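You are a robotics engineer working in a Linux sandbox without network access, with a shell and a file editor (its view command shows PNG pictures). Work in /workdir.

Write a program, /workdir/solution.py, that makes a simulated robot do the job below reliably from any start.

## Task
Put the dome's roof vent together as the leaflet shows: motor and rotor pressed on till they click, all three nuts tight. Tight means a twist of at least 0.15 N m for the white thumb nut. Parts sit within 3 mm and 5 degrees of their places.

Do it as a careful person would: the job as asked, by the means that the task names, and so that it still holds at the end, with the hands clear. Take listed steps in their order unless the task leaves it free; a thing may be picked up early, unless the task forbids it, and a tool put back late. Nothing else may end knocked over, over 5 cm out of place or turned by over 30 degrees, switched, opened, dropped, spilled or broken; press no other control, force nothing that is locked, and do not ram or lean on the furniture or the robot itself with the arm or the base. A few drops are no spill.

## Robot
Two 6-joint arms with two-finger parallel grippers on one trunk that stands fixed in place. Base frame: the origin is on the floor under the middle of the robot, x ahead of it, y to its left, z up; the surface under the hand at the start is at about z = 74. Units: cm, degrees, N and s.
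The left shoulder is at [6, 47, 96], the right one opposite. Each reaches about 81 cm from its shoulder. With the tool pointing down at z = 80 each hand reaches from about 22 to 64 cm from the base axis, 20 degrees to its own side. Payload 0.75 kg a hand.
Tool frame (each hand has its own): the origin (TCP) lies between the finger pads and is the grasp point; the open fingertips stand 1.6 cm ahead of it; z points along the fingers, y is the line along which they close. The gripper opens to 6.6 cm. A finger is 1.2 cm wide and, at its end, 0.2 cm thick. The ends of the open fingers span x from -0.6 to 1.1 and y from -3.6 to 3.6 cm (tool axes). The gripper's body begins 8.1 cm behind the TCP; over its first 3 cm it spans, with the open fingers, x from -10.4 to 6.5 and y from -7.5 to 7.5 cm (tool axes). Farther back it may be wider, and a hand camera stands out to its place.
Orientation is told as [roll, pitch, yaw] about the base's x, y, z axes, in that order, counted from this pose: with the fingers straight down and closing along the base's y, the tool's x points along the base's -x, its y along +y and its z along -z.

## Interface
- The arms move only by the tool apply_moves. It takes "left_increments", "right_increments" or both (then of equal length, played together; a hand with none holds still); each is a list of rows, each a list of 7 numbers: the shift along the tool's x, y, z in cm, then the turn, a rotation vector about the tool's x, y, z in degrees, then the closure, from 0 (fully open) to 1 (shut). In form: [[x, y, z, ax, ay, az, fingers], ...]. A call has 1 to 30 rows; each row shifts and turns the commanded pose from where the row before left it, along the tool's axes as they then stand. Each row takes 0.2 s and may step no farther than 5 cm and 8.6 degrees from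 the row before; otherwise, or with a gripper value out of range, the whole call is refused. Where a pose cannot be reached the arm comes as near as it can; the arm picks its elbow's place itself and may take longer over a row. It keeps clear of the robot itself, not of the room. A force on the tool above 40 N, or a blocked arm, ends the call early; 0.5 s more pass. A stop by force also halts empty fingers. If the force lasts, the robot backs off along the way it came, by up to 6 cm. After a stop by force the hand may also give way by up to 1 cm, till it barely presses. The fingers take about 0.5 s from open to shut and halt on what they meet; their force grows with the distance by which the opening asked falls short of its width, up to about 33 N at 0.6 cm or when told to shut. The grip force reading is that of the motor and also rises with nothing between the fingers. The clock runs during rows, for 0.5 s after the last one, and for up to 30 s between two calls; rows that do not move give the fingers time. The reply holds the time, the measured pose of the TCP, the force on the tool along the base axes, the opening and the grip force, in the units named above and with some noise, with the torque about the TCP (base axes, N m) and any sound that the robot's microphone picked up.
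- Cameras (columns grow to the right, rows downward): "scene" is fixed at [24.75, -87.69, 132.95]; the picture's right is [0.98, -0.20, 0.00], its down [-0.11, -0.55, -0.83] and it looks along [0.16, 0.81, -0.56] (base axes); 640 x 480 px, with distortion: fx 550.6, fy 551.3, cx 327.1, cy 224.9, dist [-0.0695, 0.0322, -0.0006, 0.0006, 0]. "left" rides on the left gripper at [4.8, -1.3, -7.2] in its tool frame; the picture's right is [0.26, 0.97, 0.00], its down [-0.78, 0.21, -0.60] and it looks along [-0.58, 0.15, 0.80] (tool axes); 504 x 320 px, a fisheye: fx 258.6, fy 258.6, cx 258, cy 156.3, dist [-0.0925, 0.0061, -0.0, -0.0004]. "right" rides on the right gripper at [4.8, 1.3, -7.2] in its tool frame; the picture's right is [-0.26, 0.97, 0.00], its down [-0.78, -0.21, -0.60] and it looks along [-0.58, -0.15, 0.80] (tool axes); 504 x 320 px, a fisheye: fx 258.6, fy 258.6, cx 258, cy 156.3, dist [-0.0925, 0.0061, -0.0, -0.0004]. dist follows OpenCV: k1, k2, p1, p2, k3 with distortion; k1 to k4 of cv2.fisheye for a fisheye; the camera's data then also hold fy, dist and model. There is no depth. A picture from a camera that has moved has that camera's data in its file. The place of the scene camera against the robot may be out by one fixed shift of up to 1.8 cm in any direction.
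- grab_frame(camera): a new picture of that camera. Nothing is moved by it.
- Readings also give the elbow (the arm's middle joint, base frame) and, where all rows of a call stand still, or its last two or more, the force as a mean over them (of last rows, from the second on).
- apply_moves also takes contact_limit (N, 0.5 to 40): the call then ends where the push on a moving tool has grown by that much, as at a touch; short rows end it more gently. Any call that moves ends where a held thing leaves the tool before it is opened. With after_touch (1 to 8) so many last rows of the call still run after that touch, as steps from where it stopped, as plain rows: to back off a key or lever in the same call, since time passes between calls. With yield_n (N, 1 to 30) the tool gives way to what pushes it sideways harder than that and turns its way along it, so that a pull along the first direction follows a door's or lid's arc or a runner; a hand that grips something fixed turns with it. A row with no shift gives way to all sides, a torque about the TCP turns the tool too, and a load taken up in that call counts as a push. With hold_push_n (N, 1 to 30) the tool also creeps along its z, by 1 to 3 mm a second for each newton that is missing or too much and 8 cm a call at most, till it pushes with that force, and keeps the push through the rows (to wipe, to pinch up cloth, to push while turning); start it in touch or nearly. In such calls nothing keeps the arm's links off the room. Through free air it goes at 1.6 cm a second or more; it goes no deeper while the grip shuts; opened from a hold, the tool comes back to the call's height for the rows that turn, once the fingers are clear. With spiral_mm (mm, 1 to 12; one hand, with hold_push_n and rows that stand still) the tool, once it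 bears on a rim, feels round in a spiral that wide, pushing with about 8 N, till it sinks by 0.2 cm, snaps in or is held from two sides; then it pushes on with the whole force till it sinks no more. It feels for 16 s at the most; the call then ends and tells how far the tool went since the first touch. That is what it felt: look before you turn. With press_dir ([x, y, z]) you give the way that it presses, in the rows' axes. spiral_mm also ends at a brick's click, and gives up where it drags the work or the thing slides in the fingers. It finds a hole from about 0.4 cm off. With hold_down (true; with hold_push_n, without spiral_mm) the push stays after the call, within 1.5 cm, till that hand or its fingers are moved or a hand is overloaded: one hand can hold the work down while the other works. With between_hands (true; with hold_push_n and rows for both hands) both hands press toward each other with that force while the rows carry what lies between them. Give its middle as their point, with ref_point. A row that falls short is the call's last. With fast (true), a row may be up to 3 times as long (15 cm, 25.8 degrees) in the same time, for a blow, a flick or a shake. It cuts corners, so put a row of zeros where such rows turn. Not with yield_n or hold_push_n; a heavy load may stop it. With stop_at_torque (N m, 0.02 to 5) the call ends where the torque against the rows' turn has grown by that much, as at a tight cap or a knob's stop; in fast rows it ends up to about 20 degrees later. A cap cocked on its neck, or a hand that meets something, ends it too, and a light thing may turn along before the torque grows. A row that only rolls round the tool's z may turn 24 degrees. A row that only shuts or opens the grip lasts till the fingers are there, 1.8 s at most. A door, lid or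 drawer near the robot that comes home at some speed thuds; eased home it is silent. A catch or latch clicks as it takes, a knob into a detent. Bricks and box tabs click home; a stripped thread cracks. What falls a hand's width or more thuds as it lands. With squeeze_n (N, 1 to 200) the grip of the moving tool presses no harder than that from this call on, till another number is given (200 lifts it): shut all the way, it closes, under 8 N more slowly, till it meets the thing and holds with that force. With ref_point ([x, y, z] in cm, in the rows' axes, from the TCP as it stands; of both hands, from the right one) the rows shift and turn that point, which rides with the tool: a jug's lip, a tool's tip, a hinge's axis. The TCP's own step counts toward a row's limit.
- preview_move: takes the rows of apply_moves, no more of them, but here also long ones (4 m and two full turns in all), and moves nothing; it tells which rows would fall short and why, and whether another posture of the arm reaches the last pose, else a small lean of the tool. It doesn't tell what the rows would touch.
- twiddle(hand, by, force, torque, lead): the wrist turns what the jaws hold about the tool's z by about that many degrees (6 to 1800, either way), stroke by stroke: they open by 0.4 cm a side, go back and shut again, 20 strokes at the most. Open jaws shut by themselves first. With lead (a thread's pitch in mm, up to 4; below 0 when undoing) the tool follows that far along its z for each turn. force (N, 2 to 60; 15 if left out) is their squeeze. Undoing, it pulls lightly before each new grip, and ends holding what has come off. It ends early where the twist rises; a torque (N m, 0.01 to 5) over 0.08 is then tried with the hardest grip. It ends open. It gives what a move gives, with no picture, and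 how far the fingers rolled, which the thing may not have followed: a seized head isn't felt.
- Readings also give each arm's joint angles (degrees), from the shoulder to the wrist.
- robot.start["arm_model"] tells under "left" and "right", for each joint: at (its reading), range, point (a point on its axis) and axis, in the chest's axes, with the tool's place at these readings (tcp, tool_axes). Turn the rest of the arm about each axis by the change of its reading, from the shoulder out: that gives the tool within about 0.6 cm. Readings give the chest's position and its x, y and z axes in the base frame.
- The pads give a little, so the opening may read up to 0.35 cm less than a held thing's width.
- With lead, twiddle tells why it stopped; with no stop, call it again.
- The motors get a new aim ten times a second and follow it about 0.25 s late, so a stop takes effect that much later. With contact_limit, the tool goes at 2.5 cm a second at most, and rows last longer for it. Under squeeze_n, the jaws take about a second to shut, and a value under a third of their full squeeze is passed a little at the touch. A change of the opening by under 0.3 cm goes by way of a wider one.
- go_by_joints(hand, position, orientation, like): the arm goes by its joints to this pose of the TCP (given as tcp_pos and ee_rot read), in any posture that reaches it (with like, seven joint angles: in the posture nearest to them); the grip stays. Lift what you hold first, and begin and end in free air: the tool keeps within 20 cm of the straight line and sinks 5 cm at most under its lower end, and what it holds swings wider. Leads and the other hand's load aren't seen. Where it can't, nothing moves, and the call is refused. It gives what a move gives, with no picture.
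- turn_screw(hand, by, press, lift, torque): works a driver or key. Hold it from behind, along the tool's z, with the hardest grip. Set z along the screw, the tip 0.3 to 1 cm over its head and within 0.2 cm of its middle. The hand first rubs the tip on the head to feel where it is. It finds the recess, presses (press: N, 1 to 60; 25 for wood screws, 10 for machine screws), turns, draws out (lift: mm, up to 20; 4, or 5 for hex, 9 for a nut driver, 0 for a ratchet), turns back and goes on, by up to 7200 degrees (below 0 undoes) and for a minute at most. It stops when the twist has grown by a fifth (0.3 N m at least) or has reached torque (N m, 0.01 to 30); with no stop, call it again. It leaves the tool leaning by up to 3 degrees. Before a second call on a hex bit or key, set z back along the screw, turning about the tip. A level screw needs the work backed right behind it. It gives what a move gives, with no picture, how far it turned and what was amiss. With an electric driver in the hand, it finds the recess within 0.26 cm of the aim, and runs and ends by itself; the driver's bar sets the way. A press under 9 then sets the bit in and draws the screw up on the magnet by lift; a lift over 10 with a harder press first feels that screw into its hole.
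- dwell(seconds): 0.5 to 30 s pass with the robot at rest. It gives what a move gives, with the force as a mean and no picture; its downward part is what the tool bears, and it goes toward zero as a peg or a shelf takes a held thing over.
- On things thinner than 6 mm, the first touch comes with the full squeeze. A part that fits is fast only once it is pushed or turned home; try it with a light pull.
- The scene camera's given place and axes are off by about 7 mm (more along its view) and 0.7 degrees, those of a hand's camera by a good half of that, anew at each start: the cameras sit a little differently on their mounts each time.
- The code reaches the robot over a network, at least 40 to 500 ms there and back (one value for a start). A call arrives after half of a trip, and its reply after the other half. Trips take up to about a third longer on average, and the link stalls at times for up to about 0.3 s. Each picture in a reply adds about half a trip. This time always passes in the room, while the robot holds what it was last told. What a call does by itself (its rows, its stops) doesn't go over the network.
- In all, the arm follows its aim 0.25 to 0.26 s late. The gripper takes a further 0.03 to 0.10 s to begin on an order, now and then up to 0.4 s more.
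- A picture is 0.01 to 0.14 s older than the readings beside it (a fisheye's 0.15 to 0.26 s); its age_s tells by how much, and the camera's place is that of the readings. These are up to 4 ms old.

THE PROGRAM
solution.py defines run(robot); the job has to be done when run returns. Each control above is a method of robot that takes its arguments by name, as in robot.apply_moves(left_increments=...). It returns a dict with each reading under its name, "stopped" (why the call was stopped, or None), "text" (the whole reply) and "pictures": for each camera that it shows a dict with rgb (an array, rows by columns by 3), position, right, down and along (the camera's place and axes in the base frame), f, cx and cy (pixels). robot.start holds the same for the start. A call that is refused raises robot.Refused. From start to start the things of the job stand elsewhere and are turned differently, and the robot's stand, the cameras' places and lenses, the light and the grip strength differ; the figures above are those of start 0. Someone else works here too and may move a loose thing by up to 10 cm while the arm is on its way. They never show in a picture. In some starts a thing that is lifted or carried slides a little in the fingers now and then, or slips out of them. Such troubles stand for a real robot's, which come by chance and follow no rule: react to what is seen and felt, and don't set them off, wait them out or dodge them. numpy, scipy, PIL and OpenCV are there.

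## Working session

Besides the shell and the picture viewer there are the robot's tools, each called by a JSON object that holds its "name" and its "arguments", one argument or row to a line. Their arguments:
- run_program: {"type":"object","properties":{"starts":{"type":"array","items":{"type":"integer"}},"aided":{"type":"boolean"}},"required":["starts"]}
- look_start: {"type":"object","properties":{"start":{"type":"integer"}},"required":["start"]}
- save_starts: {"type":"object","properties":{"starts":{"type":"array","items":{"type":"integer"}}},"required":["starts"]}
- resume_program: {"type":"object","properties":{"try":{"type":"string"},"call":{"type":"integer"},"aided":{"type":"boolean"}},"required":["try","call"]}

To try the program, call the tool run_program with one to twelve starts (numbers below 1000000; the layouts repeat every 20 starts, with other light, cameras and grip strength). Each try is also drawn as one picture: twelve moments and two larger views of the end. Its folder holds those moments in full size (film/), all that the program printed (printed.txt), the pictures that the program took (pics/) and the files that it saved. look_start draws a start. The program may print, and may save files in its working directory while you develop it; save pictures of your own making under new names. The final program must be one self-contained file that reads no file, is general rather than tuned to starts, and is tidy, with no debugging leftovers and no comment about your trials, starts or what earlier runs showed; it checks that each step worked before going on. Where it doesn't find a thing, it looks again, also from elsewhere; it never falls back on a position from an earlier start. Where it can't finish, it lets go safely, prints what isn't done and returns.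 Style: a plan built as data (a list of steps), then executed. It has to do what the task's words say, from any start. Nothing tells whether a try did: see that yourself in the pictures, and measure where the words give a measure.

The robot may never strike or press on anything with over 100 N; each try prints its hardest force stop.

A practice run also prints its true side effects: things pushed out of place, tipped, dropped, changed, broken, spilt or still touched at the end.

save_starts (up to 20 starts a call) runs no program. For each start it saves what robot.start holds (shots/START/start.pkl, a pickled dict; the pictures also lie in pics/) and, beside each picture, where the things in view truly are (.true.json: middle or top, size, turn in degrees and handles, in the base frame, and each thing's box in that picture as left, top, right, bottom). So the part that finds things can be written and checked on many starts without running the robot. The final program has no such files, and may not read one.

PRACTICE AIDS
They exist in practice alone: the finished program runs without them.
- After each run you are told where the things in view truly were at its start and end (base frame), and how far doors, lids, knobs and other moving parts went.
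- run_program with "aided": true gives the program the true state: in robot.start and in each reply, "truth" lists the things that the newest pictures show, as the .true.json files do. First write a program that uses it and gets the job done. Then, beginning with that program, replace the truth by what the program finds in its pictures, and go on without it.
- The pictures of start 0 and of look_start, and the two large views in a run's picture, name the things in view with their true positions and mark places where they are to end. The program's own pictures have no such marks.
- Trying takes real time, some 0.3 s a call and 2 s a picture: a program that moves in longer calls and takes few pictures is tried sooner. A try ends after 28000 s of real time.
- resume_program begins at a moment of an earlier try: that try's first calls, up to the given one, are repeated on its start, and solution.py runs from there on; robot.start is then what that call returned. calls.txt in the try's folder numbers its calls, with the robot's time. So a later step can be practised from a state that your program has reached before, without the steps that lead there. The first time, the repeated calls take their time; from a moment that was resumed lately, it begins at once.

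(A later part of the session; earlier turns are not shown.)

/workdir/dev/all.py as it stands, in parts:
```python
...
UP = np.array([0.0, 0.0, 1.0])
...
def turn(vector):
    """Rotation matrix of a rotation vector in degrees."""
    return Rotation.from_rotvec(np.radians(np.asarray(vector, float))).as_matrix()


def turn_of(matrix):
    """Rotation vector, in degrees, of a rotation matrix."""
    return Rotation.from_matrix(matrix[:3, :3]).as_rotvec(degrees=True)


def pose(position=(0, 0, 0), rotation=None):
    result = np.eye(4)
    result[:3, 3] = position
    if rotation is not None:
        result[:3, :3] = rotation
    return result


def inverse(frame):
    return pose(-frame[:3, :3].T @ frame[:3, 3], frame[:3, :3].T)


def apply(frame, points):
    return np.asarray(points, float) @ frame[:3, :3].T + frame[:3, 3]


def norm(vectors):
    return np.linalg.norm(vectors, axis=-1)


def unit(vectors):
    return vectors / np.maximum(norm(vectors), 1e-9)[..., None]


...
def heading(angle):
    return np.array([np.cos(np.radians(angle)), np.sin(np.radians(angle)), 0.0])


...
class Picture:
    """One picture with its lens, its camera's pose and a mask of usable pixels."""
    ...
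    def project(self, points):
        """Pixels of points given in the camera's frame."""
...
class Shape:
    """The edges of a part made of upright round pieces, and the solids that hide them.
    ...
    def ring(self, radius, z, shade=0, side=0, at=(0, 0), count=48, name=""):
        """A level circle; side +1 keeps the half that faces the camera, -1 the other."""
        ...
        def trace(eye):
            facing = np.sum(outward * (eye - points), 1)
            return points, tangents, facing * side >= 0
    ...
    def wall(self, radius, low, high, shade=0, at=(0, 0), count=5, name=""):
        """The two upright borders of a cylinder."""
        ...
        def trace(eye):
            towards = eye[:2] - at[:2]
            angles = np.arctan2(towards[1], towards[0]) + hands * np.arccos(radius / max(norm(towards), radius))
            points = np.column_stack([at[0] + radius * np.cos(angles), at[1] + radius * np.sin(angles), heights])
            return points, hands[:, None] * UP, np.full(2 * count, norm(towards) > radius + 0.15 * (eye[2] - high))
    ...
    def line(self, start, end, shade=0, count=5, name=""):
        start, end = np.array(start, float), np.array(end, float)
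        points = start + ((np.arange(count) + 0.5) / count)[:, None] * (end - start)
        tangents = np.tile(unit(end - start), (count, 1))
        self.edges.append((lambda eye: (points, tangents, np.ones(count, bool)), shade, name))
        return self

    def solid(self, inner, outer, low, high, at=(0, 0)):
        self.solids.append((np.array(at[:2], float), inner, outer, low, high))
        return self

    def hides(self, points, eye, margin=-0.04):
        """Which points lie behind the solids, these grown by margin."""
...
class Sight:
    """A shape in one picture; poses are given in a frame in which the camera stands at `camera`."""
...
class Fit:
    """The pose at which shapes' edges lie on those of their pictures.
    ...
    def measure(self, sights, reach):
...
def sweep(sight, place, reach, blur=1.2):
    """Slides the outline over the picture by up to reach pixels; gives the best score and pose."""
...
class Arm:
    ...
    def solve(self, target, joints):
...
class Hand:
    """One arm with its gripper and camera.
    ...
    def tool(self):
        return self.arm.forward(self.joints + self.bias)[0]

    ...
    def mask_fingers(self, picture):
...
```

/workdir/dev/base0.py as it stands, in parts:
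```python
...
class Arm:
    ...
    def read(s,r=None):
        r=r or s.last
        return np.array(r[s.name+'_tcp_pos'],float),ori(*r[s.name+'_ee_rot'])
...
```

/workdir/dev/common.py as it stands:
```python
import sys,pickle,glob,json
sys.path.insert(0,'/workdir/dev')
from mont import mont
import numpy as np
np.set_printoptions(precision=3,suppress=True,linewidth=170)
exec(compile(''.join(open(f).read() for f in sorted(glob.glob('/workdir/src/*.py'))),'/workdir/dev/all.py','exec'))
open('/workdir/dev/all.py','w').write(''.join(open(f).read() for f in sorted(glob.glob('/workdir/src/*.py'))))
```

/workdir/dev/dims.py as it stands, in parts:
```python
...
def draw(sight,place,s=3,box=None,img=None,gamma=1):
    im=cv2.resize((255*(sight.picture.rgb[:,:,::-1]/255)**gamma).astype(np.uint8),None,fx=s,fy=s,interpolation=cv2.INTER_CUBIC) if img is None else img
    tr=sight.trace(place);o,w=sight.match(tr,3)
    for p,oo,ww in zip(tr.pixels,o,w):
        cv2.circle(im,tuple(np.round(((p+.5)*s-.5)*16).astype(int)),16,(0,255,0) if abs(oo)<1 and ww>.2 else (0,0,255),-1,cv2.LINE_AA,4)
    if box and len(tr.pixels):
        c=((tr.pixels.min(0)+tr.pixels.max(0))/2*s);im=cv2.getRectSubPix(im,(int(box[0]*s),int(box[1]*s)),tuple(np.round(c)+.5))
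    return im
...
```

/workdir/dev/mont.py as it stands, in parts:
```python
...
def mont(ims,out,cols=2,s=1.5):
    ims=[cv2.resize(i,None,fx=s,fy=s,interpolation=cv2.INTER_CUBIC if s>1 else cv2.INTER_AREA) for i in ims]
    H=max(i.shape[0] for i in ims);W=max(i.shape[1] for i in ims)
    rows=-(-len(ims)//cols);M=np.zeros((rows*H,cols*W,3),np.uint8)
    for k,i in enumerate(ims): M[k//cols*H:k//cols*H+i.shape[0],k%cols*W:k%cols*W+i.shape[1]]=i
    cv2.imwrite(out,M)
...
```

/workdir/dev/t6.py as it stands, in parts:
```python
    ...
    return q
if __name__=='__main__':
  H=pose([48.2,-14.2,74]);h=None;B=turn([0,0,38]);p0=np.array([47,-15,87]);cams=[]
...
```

View /workdir/pics/b.png

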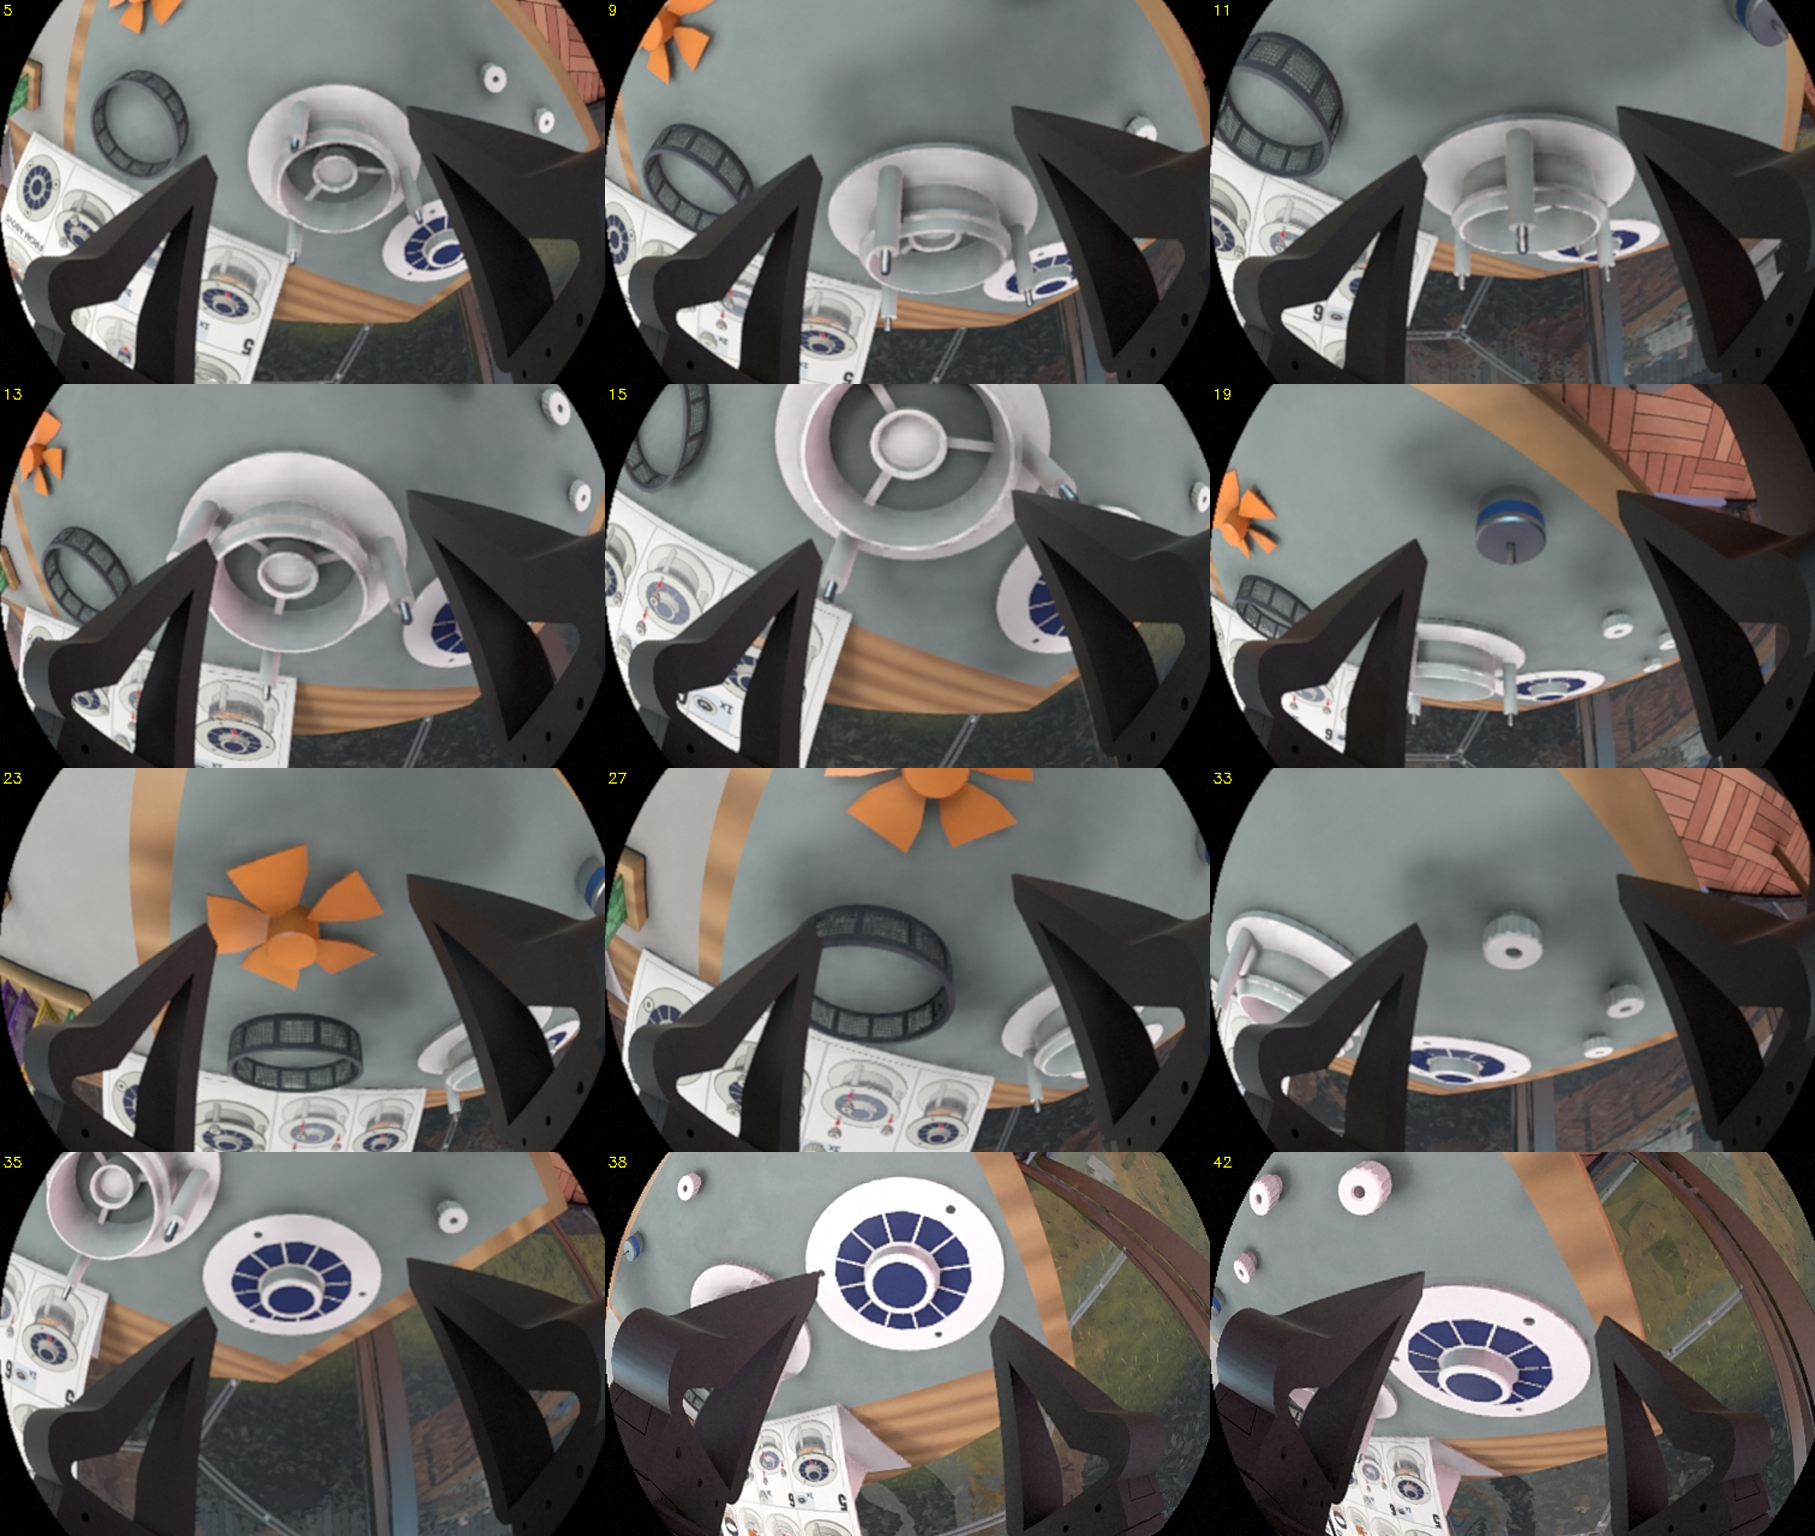

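```bash
cd /workdir/dev && cat >> dims.py <<'EOF'

_st=pickle.load(open('/workdir/shots/0/start.pkl','rb'))
class _R: start=_st
_H={s:Hand(_R,s) for s in ('left','right')}
def pic(r,mask=True):
    d=dict(_st['pictures'][r['side']]);d['rgb']=r['rgb'];P=Picture(d);P.camera=r['camera'].copy()
    h=_H[r['side']];h.mount=r['mount'];h.width=r['width']
    if mask: h.mask_fingers(P)
    P.log=r;P.tool=r['camera']@inverse(r['mount']);return P
def log(run): return pickle.load(open(glob.glob('/workdir/runs/%s*'%run)[0]+'/log.pkl','rb'))
def tpose(t):
    w=t['name'].split()[-1]
    return pose([*t['centre'][:2],(t['foot_top_z'][0]+t['foot_top_z'][1]-t['size'][2])/2 if t['foot_top_z'][0]>74.01 else 74],turn([0,0,t['yaw']+(144 if w=='rotor' else 90)]))
def desc(T): return '%s %s' % (T[:3, 3], turn_of(T))
EOF
cat > g1.py <<'EOF'
from dims import *
def housing(d):
    st=[d['h_pr']*heading(a) for a in (0,120,240)]
    s=Shape().ring(d['h_r'],d['h_fz'],1,count=96).ring(d['h_lo'],d['h_lz'],1,side=1).ring(d['h_ri'],d['h_rz'],-1,count=72).ring(d['h_ro'],d['h_rz'],1,count=72)
    s.ring(d['h_co'],d['h_cz'],1,count=36).ring(d['h_ci'],d['h_cz'],-1,side=-1,count=24)
    s.solid(d['h_ri']+.03,d['h_ro']-.03,0,d['h_rz']).solid(4.8,d['h_lo'],d['h_lz']-.3,d['h_lz']).solid(1.68,1.95,0,d['h_cz'])
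    for u in st:
        s.wall(d['h_pw'],1.2,5.6,at=u,count=10).ring(d['h_pw2'],d['h_pz'],1,at=u,count=14).wall(d['h_sr'],6.5,7.2,-1,at=u,count=3).solid(0,d['h_pw']-.02,0,d['h_pz'],u).solid(0,.22,0,7.5,u)
        for side in (1,-1):
            o=d['h_sw']*side*np.cross(UP,unit(u))+d['h_sz']*UP;s.line(2.3*unit(u)+o,4.4*unit(u)+o,-side)
    return s
def motor(d):
    s=Shape().ring(d['m_rf'],d['m_top'],side=-1).ring(d['m_rn'],d['m_top'],side=1).ring(d['m_r'],d['m_b1'],side=1).ring(d['m_r'],d['m_b0'],side=1).ring(d['m_r0'],0,side=1,count=24)
    return s.wall(d['m_r'],.4,2.0).solid(0,1.45,0,d['m_top']).solid(0,.17,0,3.5)
def rotor(d):
    s=Shape().ring(d['r_hr'],2,count=32).solid(0,1.1,0,2)
    for a in range(0,360,72):
        p=np.array([[2,-d['r_w0'],d['r_zc']],[d['r_r'],-d['r_w'],d['r_za']],[d['r_r'],d['r_w'],d['r_zb']],[2,d['r_w1'],d['r_zd']]])@turn([0,0,a]).T
        s.line(p[0],p[1]).line(p[1],p[2],count=7).line(p[2],p[3])
    return s
def screen(d):
    return Shape().ring(d['s_ro'],d['s_h'],-1,side=-1,count=96).ring(d['s_ri'],d['s_h'],1,side=1,count=96).ring(d['s_ro'],0,-1,side=1,count=96).ring(d['s_ri'],0,1,side=-1,count=96).solid(d['s_ri'],d['s_ro'],0,d['s_h'])
def hood(d):
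    s=Shape().ring(d['d_r'],d['d_z'],1,count=96).ring(d['d_cr'],d['d_kz'],-1).ring(d['d_kr'],d['d_kz'],1,side=-1).solid(0,d['d_kr']-.02,0,d['d_kz']-.02).solid(0,8.1,0,d['d_z']-.05)
    for a in range(15,360,30):
        m,ac=d['d_or']*heading(a)+d['d_cz']*UP,1.2*heading(a+90);s.line(m-ac,m+ac,-1,count=4)
        for side in (1,-1):
            o=d['d_g']*side*heading(a+105)+d['d_cz']*UP;s.line(3.4*heading(a+15)+o,5.4*heading(a+15)+o,-side,count=3)
    for a in (0,120,240): s.ring(d['d_hr'],d['d_z'],-1,at=d['d_pr']*heading(a),count=10)
    return s
def nut(d): return Shape().ring(d['n_r'],d['n_z'],1).ring(d['n_h'],d['n_z'],-1,count=16).ring(d['n_r'],d['n_z0'],side=1,count=32).solid(0,d['n_r'],d['n_z0'],d['n_z'])
MK=dict(housing=housing,motor=motor,rotor=rotor,screen=screen,hood=hood,nut=nut);PRE=dict(housing='h_',motor='m_',rotor='r_',screen='s_',hood='d_',nut='n_')
d=dict(h_pr=6.8,h_r=8.2,h_fz=.6,h_lo=5.6,h_lz=3.3,h_ri=4.775,h_ro=5.03,h_rz=4.1,h_co=2.01,h_ci=1.62,h_cz=1.55,h_pw=.675,h_pw2=.675,h_pz=6.1,h_sr=.25,h_sw=.3,h_sz=.58,
 m_rf=1.53,m_rn=1.5,m_top=2.4,m_r=1.6,m_b1=1.9,m_b0=1.05,m_r0=1.55,r_hr=1.14,r_w0=1.14,r_w1=1.14,r_zc=.33,r_r=4.1,r_w=1.68,r_za=.4,r_zb=1.07,r_zd=.97,s_ro=5.6,s_ri=5.27,s_h=2.8,
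 d_r=8.2,d_z=.4,d_cr=2.074,d_kz=2.0,d_kr=2.638,d_or=5.464,d_cz=.46,d_g=.085,d_hr=.338,d_pr=6.8,n_r=1.24,n_z=1.7,n_h=.31,n_z0=.83)
if __name__=='__main__':
  views=[];objs={}
  for run in ('011_start1','011_start2'):
    for r in log(run):
        P=pic(r);o=[]
        for t in r['truth']:
            w=t['name'].split()[-1]
            if w in MK: key=(run if w!='hood' else '',w,tuple(t['centre']));objs.setdefault(key,[tpose(t),np.zeros(3)]);o.append(key)
        views.append((P,o))
  okeys=list(objs);dk=list(d);d0=dict(d)
  def place(k): return objs[k][0]@pose([*objs[k][1][:2],0],turn([0,0,objs[k][1][2]]))
  class Comp:
    def __init__(s,items): s.items=items
    def outline(s,eye):
        out=[]
        for i,(sh,T) in enumerate(s.items):
            p,t,a,n,v=sh.outline(apply(inverse(T),eye));p=apply(T,p)
            for j,(s2,T2) in enumerate(s.items):
                if j!=i: v=v&~s2.hides(apply(inverse(T2),p),apply(inverse(T2),eye),.15)
            out.append((p,t@T[:3,:3].T,a,np.full(len(p),i),v&(norm(p-eye)<42)))
        return [np.concatenate(c) for c in zip(*out)]
  sh={w:MK[w](d) for w in MK};good=[]
  for P,o in views:
    C=pose(P.tool[:3,3]);comp=Comp([(sh[k[1]],inverse(C)@place(k)) for k in o]);S=Sight(P,comp);best=None
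    rng=np.random.default_rng(0)
    for i in range(14):
        st=C@pose([0,0,rng.normal()*.5],turn(rng.normal(size=3)*2));f=Fit([S],sweep(S,st,24)[1],[2,2,2,5,5,5],(8,6,4,3,2,2))
        if best is None or f.score>best.score: best=f
        if best.score>.72: break
    print(P.log['n'],round(best.score,2),best.count,end='; ')
    if best.score>.6: P.camera=C@inverse(best.place)@P.camera;good.append((P,o))
  sig={k:.3 for k in dk};sig.update(d_kz=.01,n_z=.01)
  for reach in (3,3,2,2,2,2,2):
    n=len(dk)+3*len(okeys);pri=np.r_[[1/sig[k]**2 for k in dk],np.tile([1/.01**2,1/.01**2,1/.1**2],len(okeys))]
    N=np.diag(pri);b=-pri*np.r_[[d[k]-d0[k] for k in dk],np.concatenate([objs[k][1] for k in okeys])]
    sh={w:MK[w](d) for w in MK};dsh={k:MK[w]({**d,k:d[k]+.01}) for w in MK for k in dk if k.startswith(PRE[w])};sc=[]
    for P,o in good:
        C=pose(P.tool[:3,3]);items=[(sh[k[1]],inverse(C)@place(k)) for k in o];S=Sight(P,Comp(items))
        f=Fit([S],C,[9,9,9,25,25,25],(reach,reach));P.camera=C@inverse(f.place)@P.camera;S=Sight(P,Comp(items));sc.append(f.score)
        J,of,w,_=f.measure.__func__(type('F',(),dict(place=C)),[S],reach);tr=S.trace(C);eye=inverse(tr.to_camera)[:3,3];D=np.zeros((len(of),n));base=0
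        for i,k in enumerate(o):
            s0,T=items[i];e=apply(inverse(T),eye);p0=s0.outline(e)[0];m=tr.names==i;idx=tr.index[m]-base;base+=len(p0)
            def col(p): return np.sum((P.project(apply(tr.to_camera@T,p[idx]))-tr.pixels[m])*tr.left[m],1)/.01
            if not m.any(): continue
            for j,q in enumerate(dk):
                if q.startswith(PRE[k[1]]): D[m,j]=col(dsh[q].outline(e)[0])
            j=len(dk)+3*okeys.index(k);D[m,j]=col(p0+[.01,0,0]);D[m,j+1]=col(p0+[0,.01,0]);D[m,j+2]=col(p0@turn([0,0,.01]).T)
        w=w/(1+(of/(.5*reach))**2)**2;A=J.T@(J*w[:,None])+np.eye(6)*1e-3;B=J.T@(D*w[:,None])
        N+=D.T@(D*w[:,None])-B.T@np.linalg.solve(A,B);b+=D.T@(w*of)-B.T@np.linalg.solve(A,J.T@(w*of))
    x=np.linalg.solve(N,b)
    for k,v in zip(dk,x): d[k]+=v
    for i,k in enumerate(okeys): objs[k][1]+=x[len(dk)+3*i:][:3]
    print(np.mean(sc))
  print({k:(round(float(d[k]),3),round(float(e),3)) for k,e in zip(dk,np.sqrt(np.diag(np.linalg.inv(N))))})
  for k in okeys: print(k,objs[k][1])
  pickle.dump(d,open('dims.pkl','wb'))
  sh={w:MK[w](d) for w in MK};ims=[]
  for P,o in [good[i] for i in (3,4,5,8,10,19)]:
    ims.append(draw(Sight(P,Comp([(sh[k[1]],place(k)) for k in o])),np.eye(4),3)[150:800,300:1250])
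  mont(ims,'/workdir/pics/b.png',2,1)
EOF
time python3 g1.py
```

```text
3 0.85 624; 5 0.79 870; 7 0.77 850; 9 0.72 818; 11 0.7 641; 13 0.78 686; 15 0.79 499; 17 0.71 828; 19 0.68 721; 21 0.74 475; 23 0.64 489; 25 0.73 459; 27 0.48 386; 29 0.61 366; 31 0.66 675; 33 0.73 523; 35 0.81 590; 38 0.77 552; 40 0.76 480; 42 0.72 389; 44 0.76 360; 46 0.72 870; 48 0.67 760; 50 0.68 663; 52 0.68 632; 54 0.73 722; 3 0.73 788; 5 0.73 913; 7 0.69 909; 9 0.66 693; 11 0.44 589; 13 0.71 753; 15 0.73 546; 17 0.64 848; 19 0.6 749; 21 0.68 340; 23 0.6 472; 25 0.7 502; 27 0.71 325; 29 0.79 226; 31 0.81 359; 33 0.48 595; 35 0.8 683; 38 0.77 528; 40 0.79 588; 42 0.79 548; 44 0.76 356; 46 0.74 879; 48 0.7 835; 50 0.75 545; 52 0.69 683; 54 0.81 780; 0.736921773506935
0.7970362471632363
0.8057941377420388
0.8089047537951993
0.8100625552759663
0.8101780937942386
0.8102888355766978
{'h_pr': (6.792, 0.004), 'h_r': (8.211, 0.004), 'h_fz': (0.704, 0.008), 'h_lo': (5.611, 0.011), 'h_lz': (3.399, 0.014), 'h_ri': (4.756, 0.003), 'h_ro': (5.051, 0.004), 'h_rz': (4.202, 0.007), 'h_co': (2.017, 0.005), 'h_ci': (1.556, 0.009), 'h_cz': (1.689, 0.01), 'h_pw': (0.703, 0.003), 'h_pw2': (0.656, 0.006), 'h_pz': (6.236, 0.009), 'h_sr': (0.296, 0.005), 'h_sw': (0.315, 0.006), 'h_sz': (0.662, 0.016), 'm_rf': (1.533, 0.011), 'm_rn': (1.467, 0.009), 'm_top': (2.405, 0.015), 'm_r': (1.596, 0.006), 'm_b1': (2.03, 0.015), 'm_b0': (1.242, 0.014), 'm_r0': (1.51, 0.011), 'r_hr': (1.175, 0.006), 'r_w0': (1.156, 0.015), 'r_w1': (1.184, 0.014), 'r_zc': (0.225, 0.026), 'r_r': (4.073, 0.006), 'r_w': (1.682, 0.008), 'r_za': (0.191, 0.015), 'r_zb': (0.895, 0.015), 'r_zd': (0.866, 0.024), 's_ro': (5.544, 0.006), 's_ri': (5.186, 0.01), 's_h': (2.695, 0.012), 'd_r': (8.215, 0.005), 'd_z': (0.381, 0.008), 'd_cr': (2.053, 0.004), 'd_kz':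 (2.017, 0.008), 'd_kr': (2.622, 0.007), 'd_or': (5.46, 0.005), 'd_cz': (0.436, 0.009), 'd_g': (0.054, 0.026), 'd_hr': (0.316, 0.005), 'd_pr': (6.807, 0.008), 'n_r': (1.262, 0.002), 'n_z': (1.667, 0.007), 'n_h': (0.32, 0.003), 'n_z0': (0.724, 0.01)}
('011_start1', 'housing', (48.2, -14.2, 77.8)) [-0.029 -0.01  -0.109]
('011_start1', 'screen', (49.8, -37.2, 75.4)) [ 0.028 -0.    -0.   ]
('', 'hood', (50.7, 5.8, 75.0)) [-0.01   0.007 -0.058]
('011_start1', 'motor', (30.2, -18.9, 75.7)) [-0.018  0.026 -0.   ]
('011_start1', 'rotor', (34.1, -29.2, 75.0)) [-0.038 -0.003 -0.073]
('011_start1', 'nut', (27.8, -2.6, 74.8)) [ 0.009 -0.013 -0.   ]
('011_start1', 'nut', (28.6, -9.8, 74.8)) [ 0.012 -0.02  -0.   ]
('011_start1', 'nut', (36.7, -2.0, 74.8)) [-0.021  0.007  0.   ]
('011_start1', 'screen', (47.2, -37.9, 75.4)) [0. 0. 0.]
('011_start1', 'screen', (42.4, -39.1, 75.4)) [-0. -0.  0.]
('011_start2', 'housing', (47.8, -12.7, 77.8)) [ 0.038 -0.014 -0.424]
('011_start2', 'screen', (52.7, -32.2, 75.4)) [-0.011  0.006  0.   ]
('011_start2', 'motor', (28.5, -20.3, 75.7)) [0.006 0.013 0.   ]
('011_start2', 'rotor', (39.4, -36.2, 75.0)) [-0.011 -0.001  0.069]
('011_start2', 'nut', (35.6, 9.3, 74.8)) [-0.027 -0.003 -0.   ]
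('011_start2', 'nut', (30.3, 2.8, 74.8)) [ 0.01   0.028 -0.   ]
('011_start2', 'nut', (31.7, -6.0, 74.8)) [ 0.01  -0.008  0.   ]
real	1m36.469s
user	2m8.189s
sys	0m1.187s
```

View /workdir/pics/b.png

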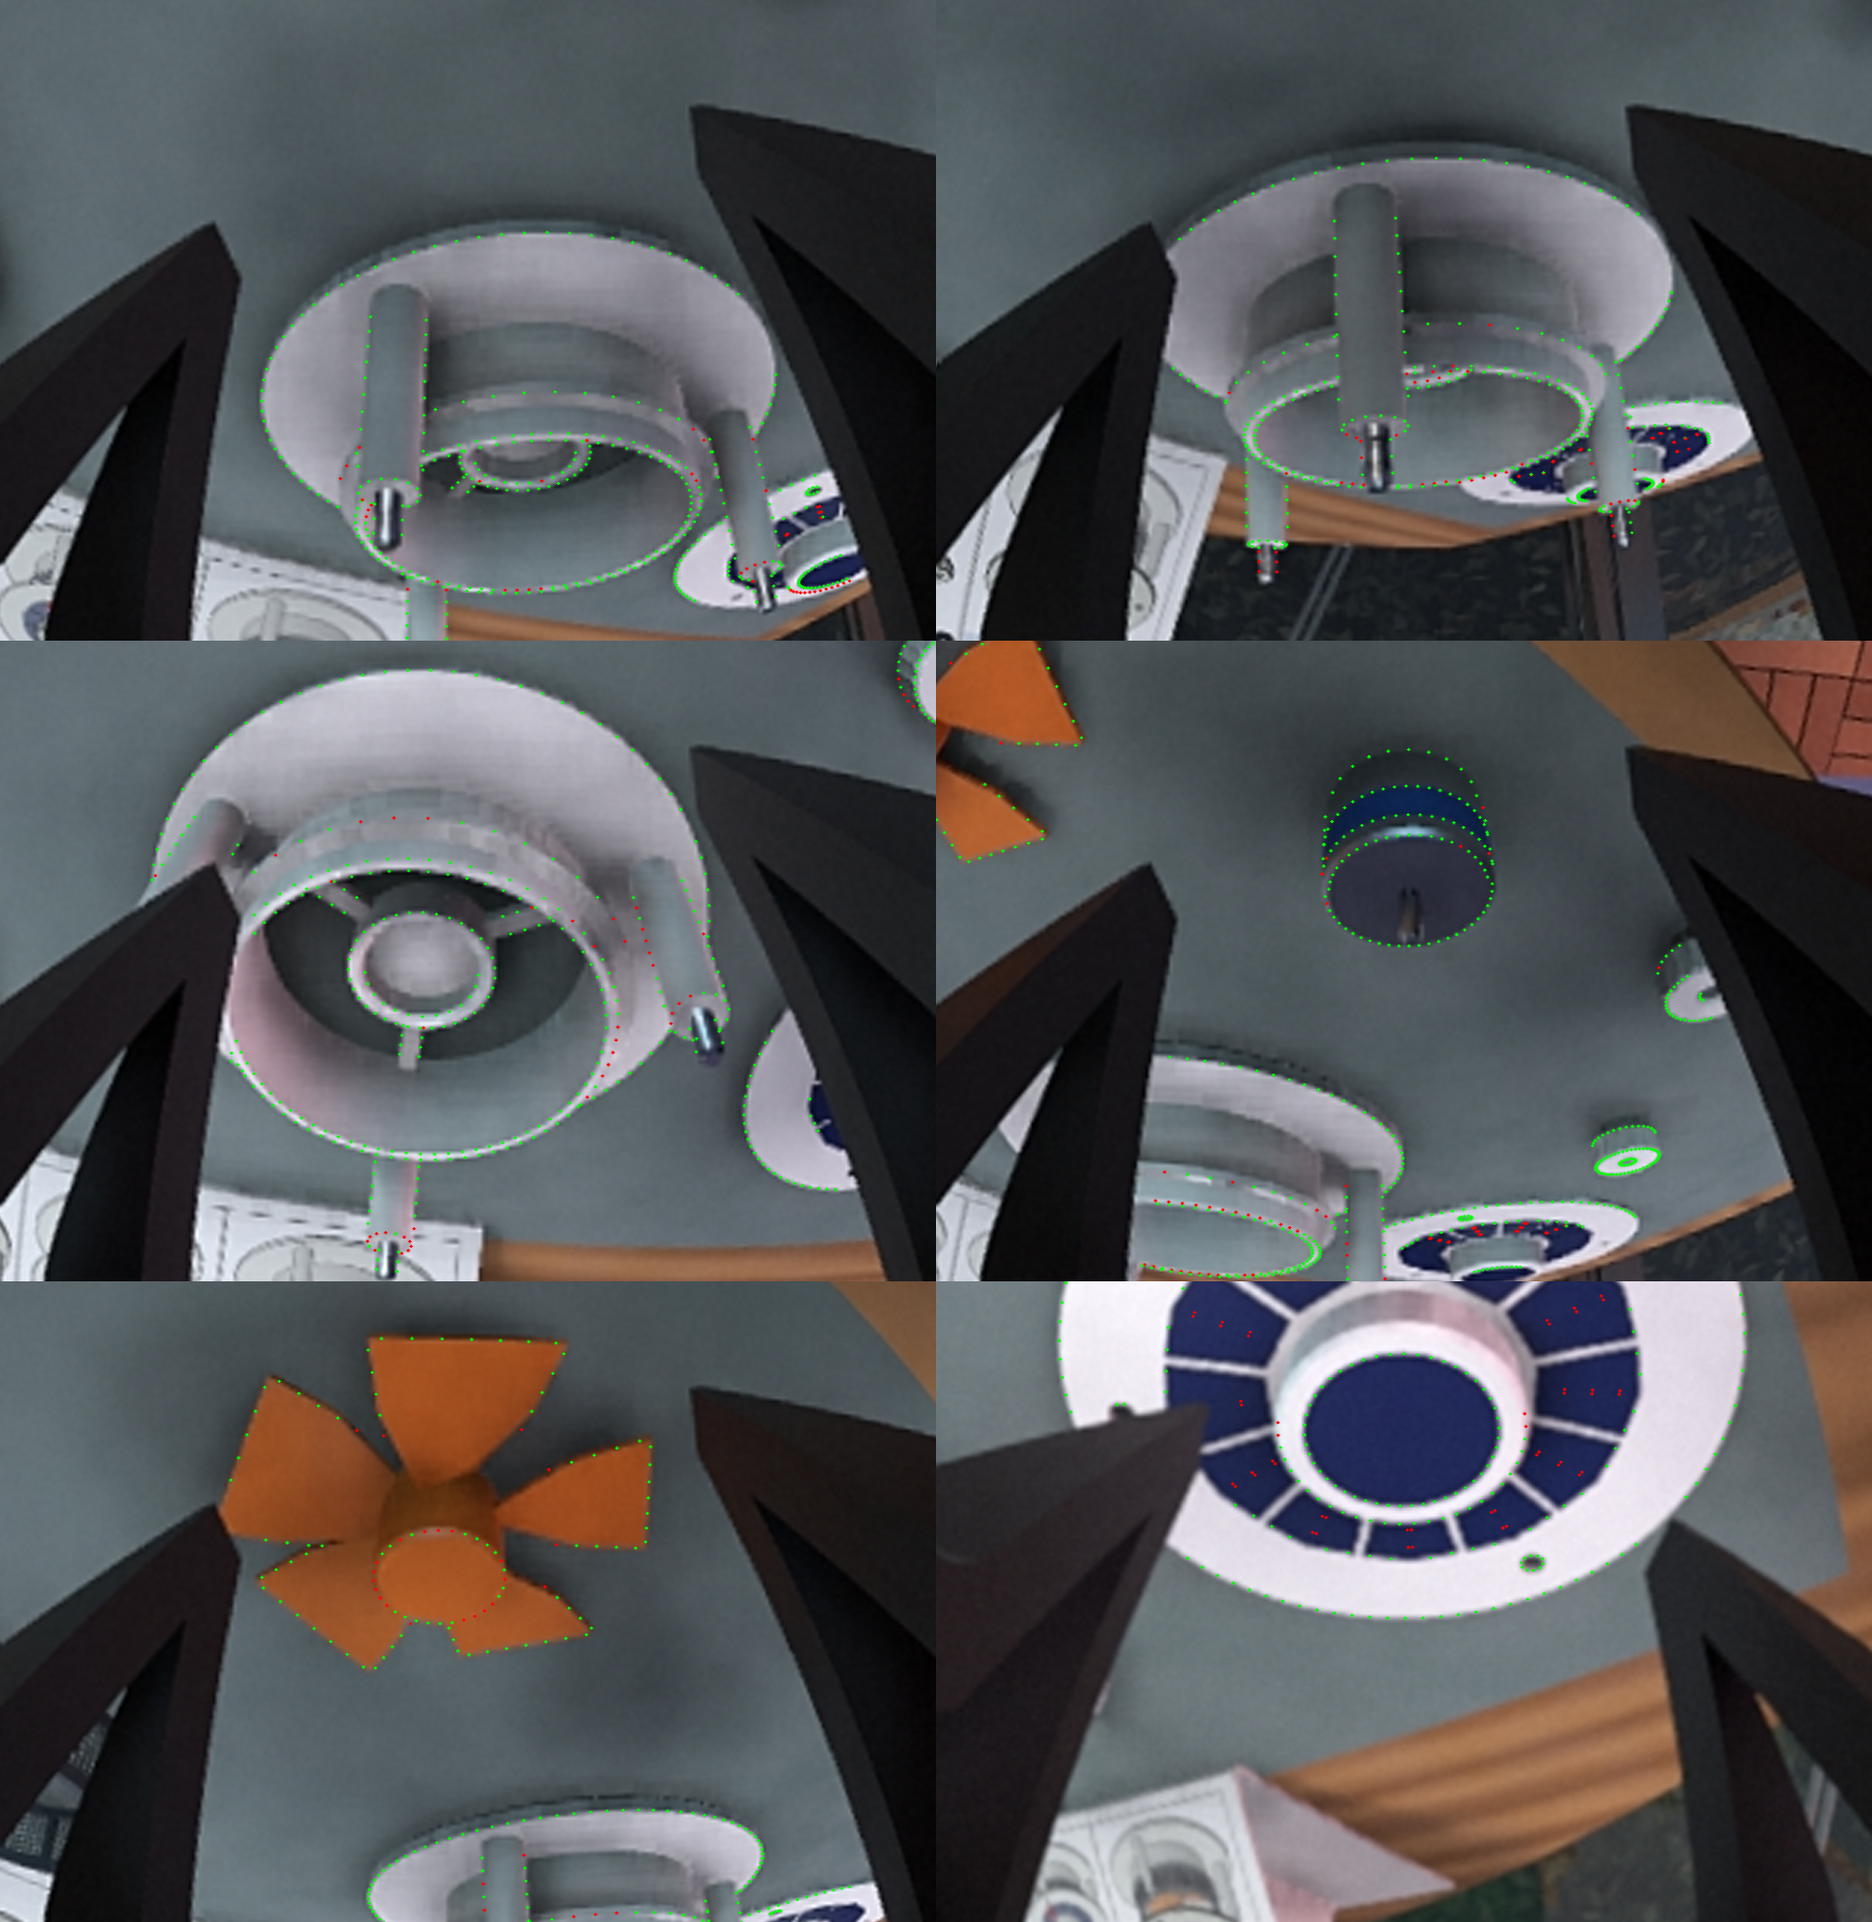

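```bash
cd /workdir/dev && python3 - <<'EOF'
s=open('g1.py').read()
s=s.replace("for a in range(15,360,30)","for a in range(0,360,30)")
s=s.replace(".ring(d['s_ri'],d['s_h'],1,side=1,count=96).ring(d['s_ro'],0,-1,side=1,count=96).ring(d['s_ri'],0,1,side=-1,count=96).solid(d['s_ri'],d['s_ro'],0,d['s_h'])",".ring(d['s_ri'],d['s_h'],1,side=1,count=96).ring(d['s_ro'],d['s_z0'],-1,side=1,count=96).ring(d['s_ri'],d['s_z0'],1,side=-1,count=96).solid(d['s_ri'],d['s_ro'],d['s_z0'],d['s_h'])")
s=s.replace("if __name__","d.update(pickle.load(open('dims.pkl','rb')));d.setdefault('s_z0',0);d['d_g']=.08;d.setdefault('r_hz',2.0)\nif __name__",1)
s=s.replace("ring(d['r_hr'],2,count=32).solid(0,1.1,0,2)","ring(d['r_hr'],d['r_hz'],count=32).solid(0,1.1,0,d['r_hz'])")
s=s.replace("('011_start1','011_start2')","('011_start1','011_start2','009_start0','009_start1','010_start1')").replace("        P=pic(r);o=[]\n","        if run[:3]=='009' and r['width']<6 or run[:3]=='010' and not 2.9<r['width']<7: continue\n        P=pic(r);o=[]\n")
s=s.replace("if w in MK:","if w in MK and not (w=='rotor' and t['centre'][2]>76):")
s=s.replace("for i in (3,4,5,8,10,19)","for i in (11,19)")
open('g1.py','w').write(s)
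EOF
time OMP_NUM_THREADS=1 python3 g1.py | grep -v "^('0"
```

```text
3 0.85 619; 5 0.86 862; 7 0.85 848; 9 0.81 808; 11 0.8 635; 13 0.83 681; 15 0.85 500; 17 0.81 818; 19 0.83 717; 21 0.82 472; 23 0.75 485; 25 0.78 456; 27 0.5 374; 29 0.64 374; 31 0.8 678; 33 0.84 523; 35 0.9 588; 38 0.87 554; 40 0.87 476; 42 0.82 390; 44 0.89 362; 46 0.81 868; 48 0.77 751; 50 0.79 657; 52 0.76 630; 54 0.79 720; 3 0.83 789; 5 0.82 918; 7 0.77 899; 9 0.78 686; 11 0.48 587; 13 0.8 746; 15 0.82 540; 17 0.78 836; 19 0.77 748; 21 0.83 339; 23 0.77 454; 25 0.76 499; 27 0.77 323; 29 0.87 227; 31 0.88 360; 33 0.8 598; 35 0.88 679; 38 0.9 523; 40 0.89 586; 42 0.9 541; 44 0.89 354; 46 0.86 878; 48 0.83 828; 50 0.82 550; 52 0.81 672; 54 0.9 769; 2 0.82 702; 4 0.85 850; 6 0.83 857; 8 0.83 854; 11 0.83 772; 13 0.82 613; 15 0.84 500; 39 0.83 872; 41 0.84 448; 43 0.84 442; 48 0.84 386; 52 0.83 358; 55 0.82 331; 70 0.75 838; 75 0.74 840; 81 0.79 838; 2 0.88 622; 4 0.78 746; 6 0.82 814; 8 0.82 807; 11 0.81 761; 14 0.8 653; 17 0.83 511; 40 0.78 741; 42 0.79 596; 44 0.8 583; 47 0.79 453; 49 0.79 394; 52 0.79 308; 70 0.73 740; 75 0.72 740; 81 0.74 741; 102 0.64 479; 104 0.67 578; 105 0.74 742; 107 0.83 128; 109 0.84 128; 115 0.81 113; 120 0.8 97; 125 0.79 96; 154 0.77 666; 163 0.78 600; 169 0.7 539; 170 0.78 600; 0.810480940570746
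0.830386916955858
0.8320616099866046
0.8328544698772237
0.8329170321779759
0.8330132914574351
0.8328264354229856
{'h_pr': (6.794, 0.003), 'h_r': (8.212, 0.003), 'h_fz': (0.707, 0.008), 'h_lo': (5.609, 0.009), 'h_lz': (3.401, 0.012), 'h_ri': (4.757, 0.002), 'h_ro': (5.057, 0.003), 'h_rz': (4.2, 0.008), 'h_co': (2.018, 0.004), 'h_ci': (1.551, 0.008), 'h_cz': (1.693, 0.011), 'h_pw': (0.703, 0.002), 'h_pw2': (0.659, 0.004), 'h_pz': (6.237, 0.009), 'h_sr': (0.291, 0.004), 'h_sw': (0.311, 0.005), 'h_sz': (0.672, 0.013), 'm_rf': (1.493, 0.005), 'm_rn': (1.488, 0.004), 'm_top': (2.431, 0.011), 'm_r': (1.6, 0.003), 'm_b1': (2.019, 0.012), 'm_b0': (1.234, 0.012), 'm_r0': (1.534, 0.007), 'r_hr': (1.187, 0.003), 'r_w0': (1.189, 0.009), 'r_w1': (1.194, 0.008), 'r_zc': (0.19, 0.019), 'r_r': (4.067, 0.004), 'r_w': (1.666, 0.005), 'r_za': (0.178, 0.014), 'r_zb': (0.873, 0.014), 'r_zd': (0.843, 0.019), 's_ro': (5.557, 0.004), 's_ri': (5.18, 0.006), 's_h': (2.731, 0.012), 'd_r': (8.215, 0.004), 'd_z': (0.38, 0.008), 'd_cr': (2.053, 0.003), 'd_kz': (2.022, 0.008), 'd_kr': (2.615, 0.005), 'd_or': (5.477, 0.004), 'd_cz': (0.439, 0.008), 'd_g': (0.147, 0.003), 'd_hr': (0.315, 0.004), 'd_pr': (6.809, 0.006), 'n_r': (1.258, 0.001), 'n_z': (1.649, 0.007), 'n_h': (0.319, 0.002), 'n_z0': (0.695, 0.009), 's_z0': (0.058, 0.012), 'r_hz': (1.926, 0.013)}
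('', 'hood', (50.7, 5.8, 75.0)) [-0.001  0.007 -0.032]
real	1m58.722s
user	1m58.077s
sys	0m0.553s
```

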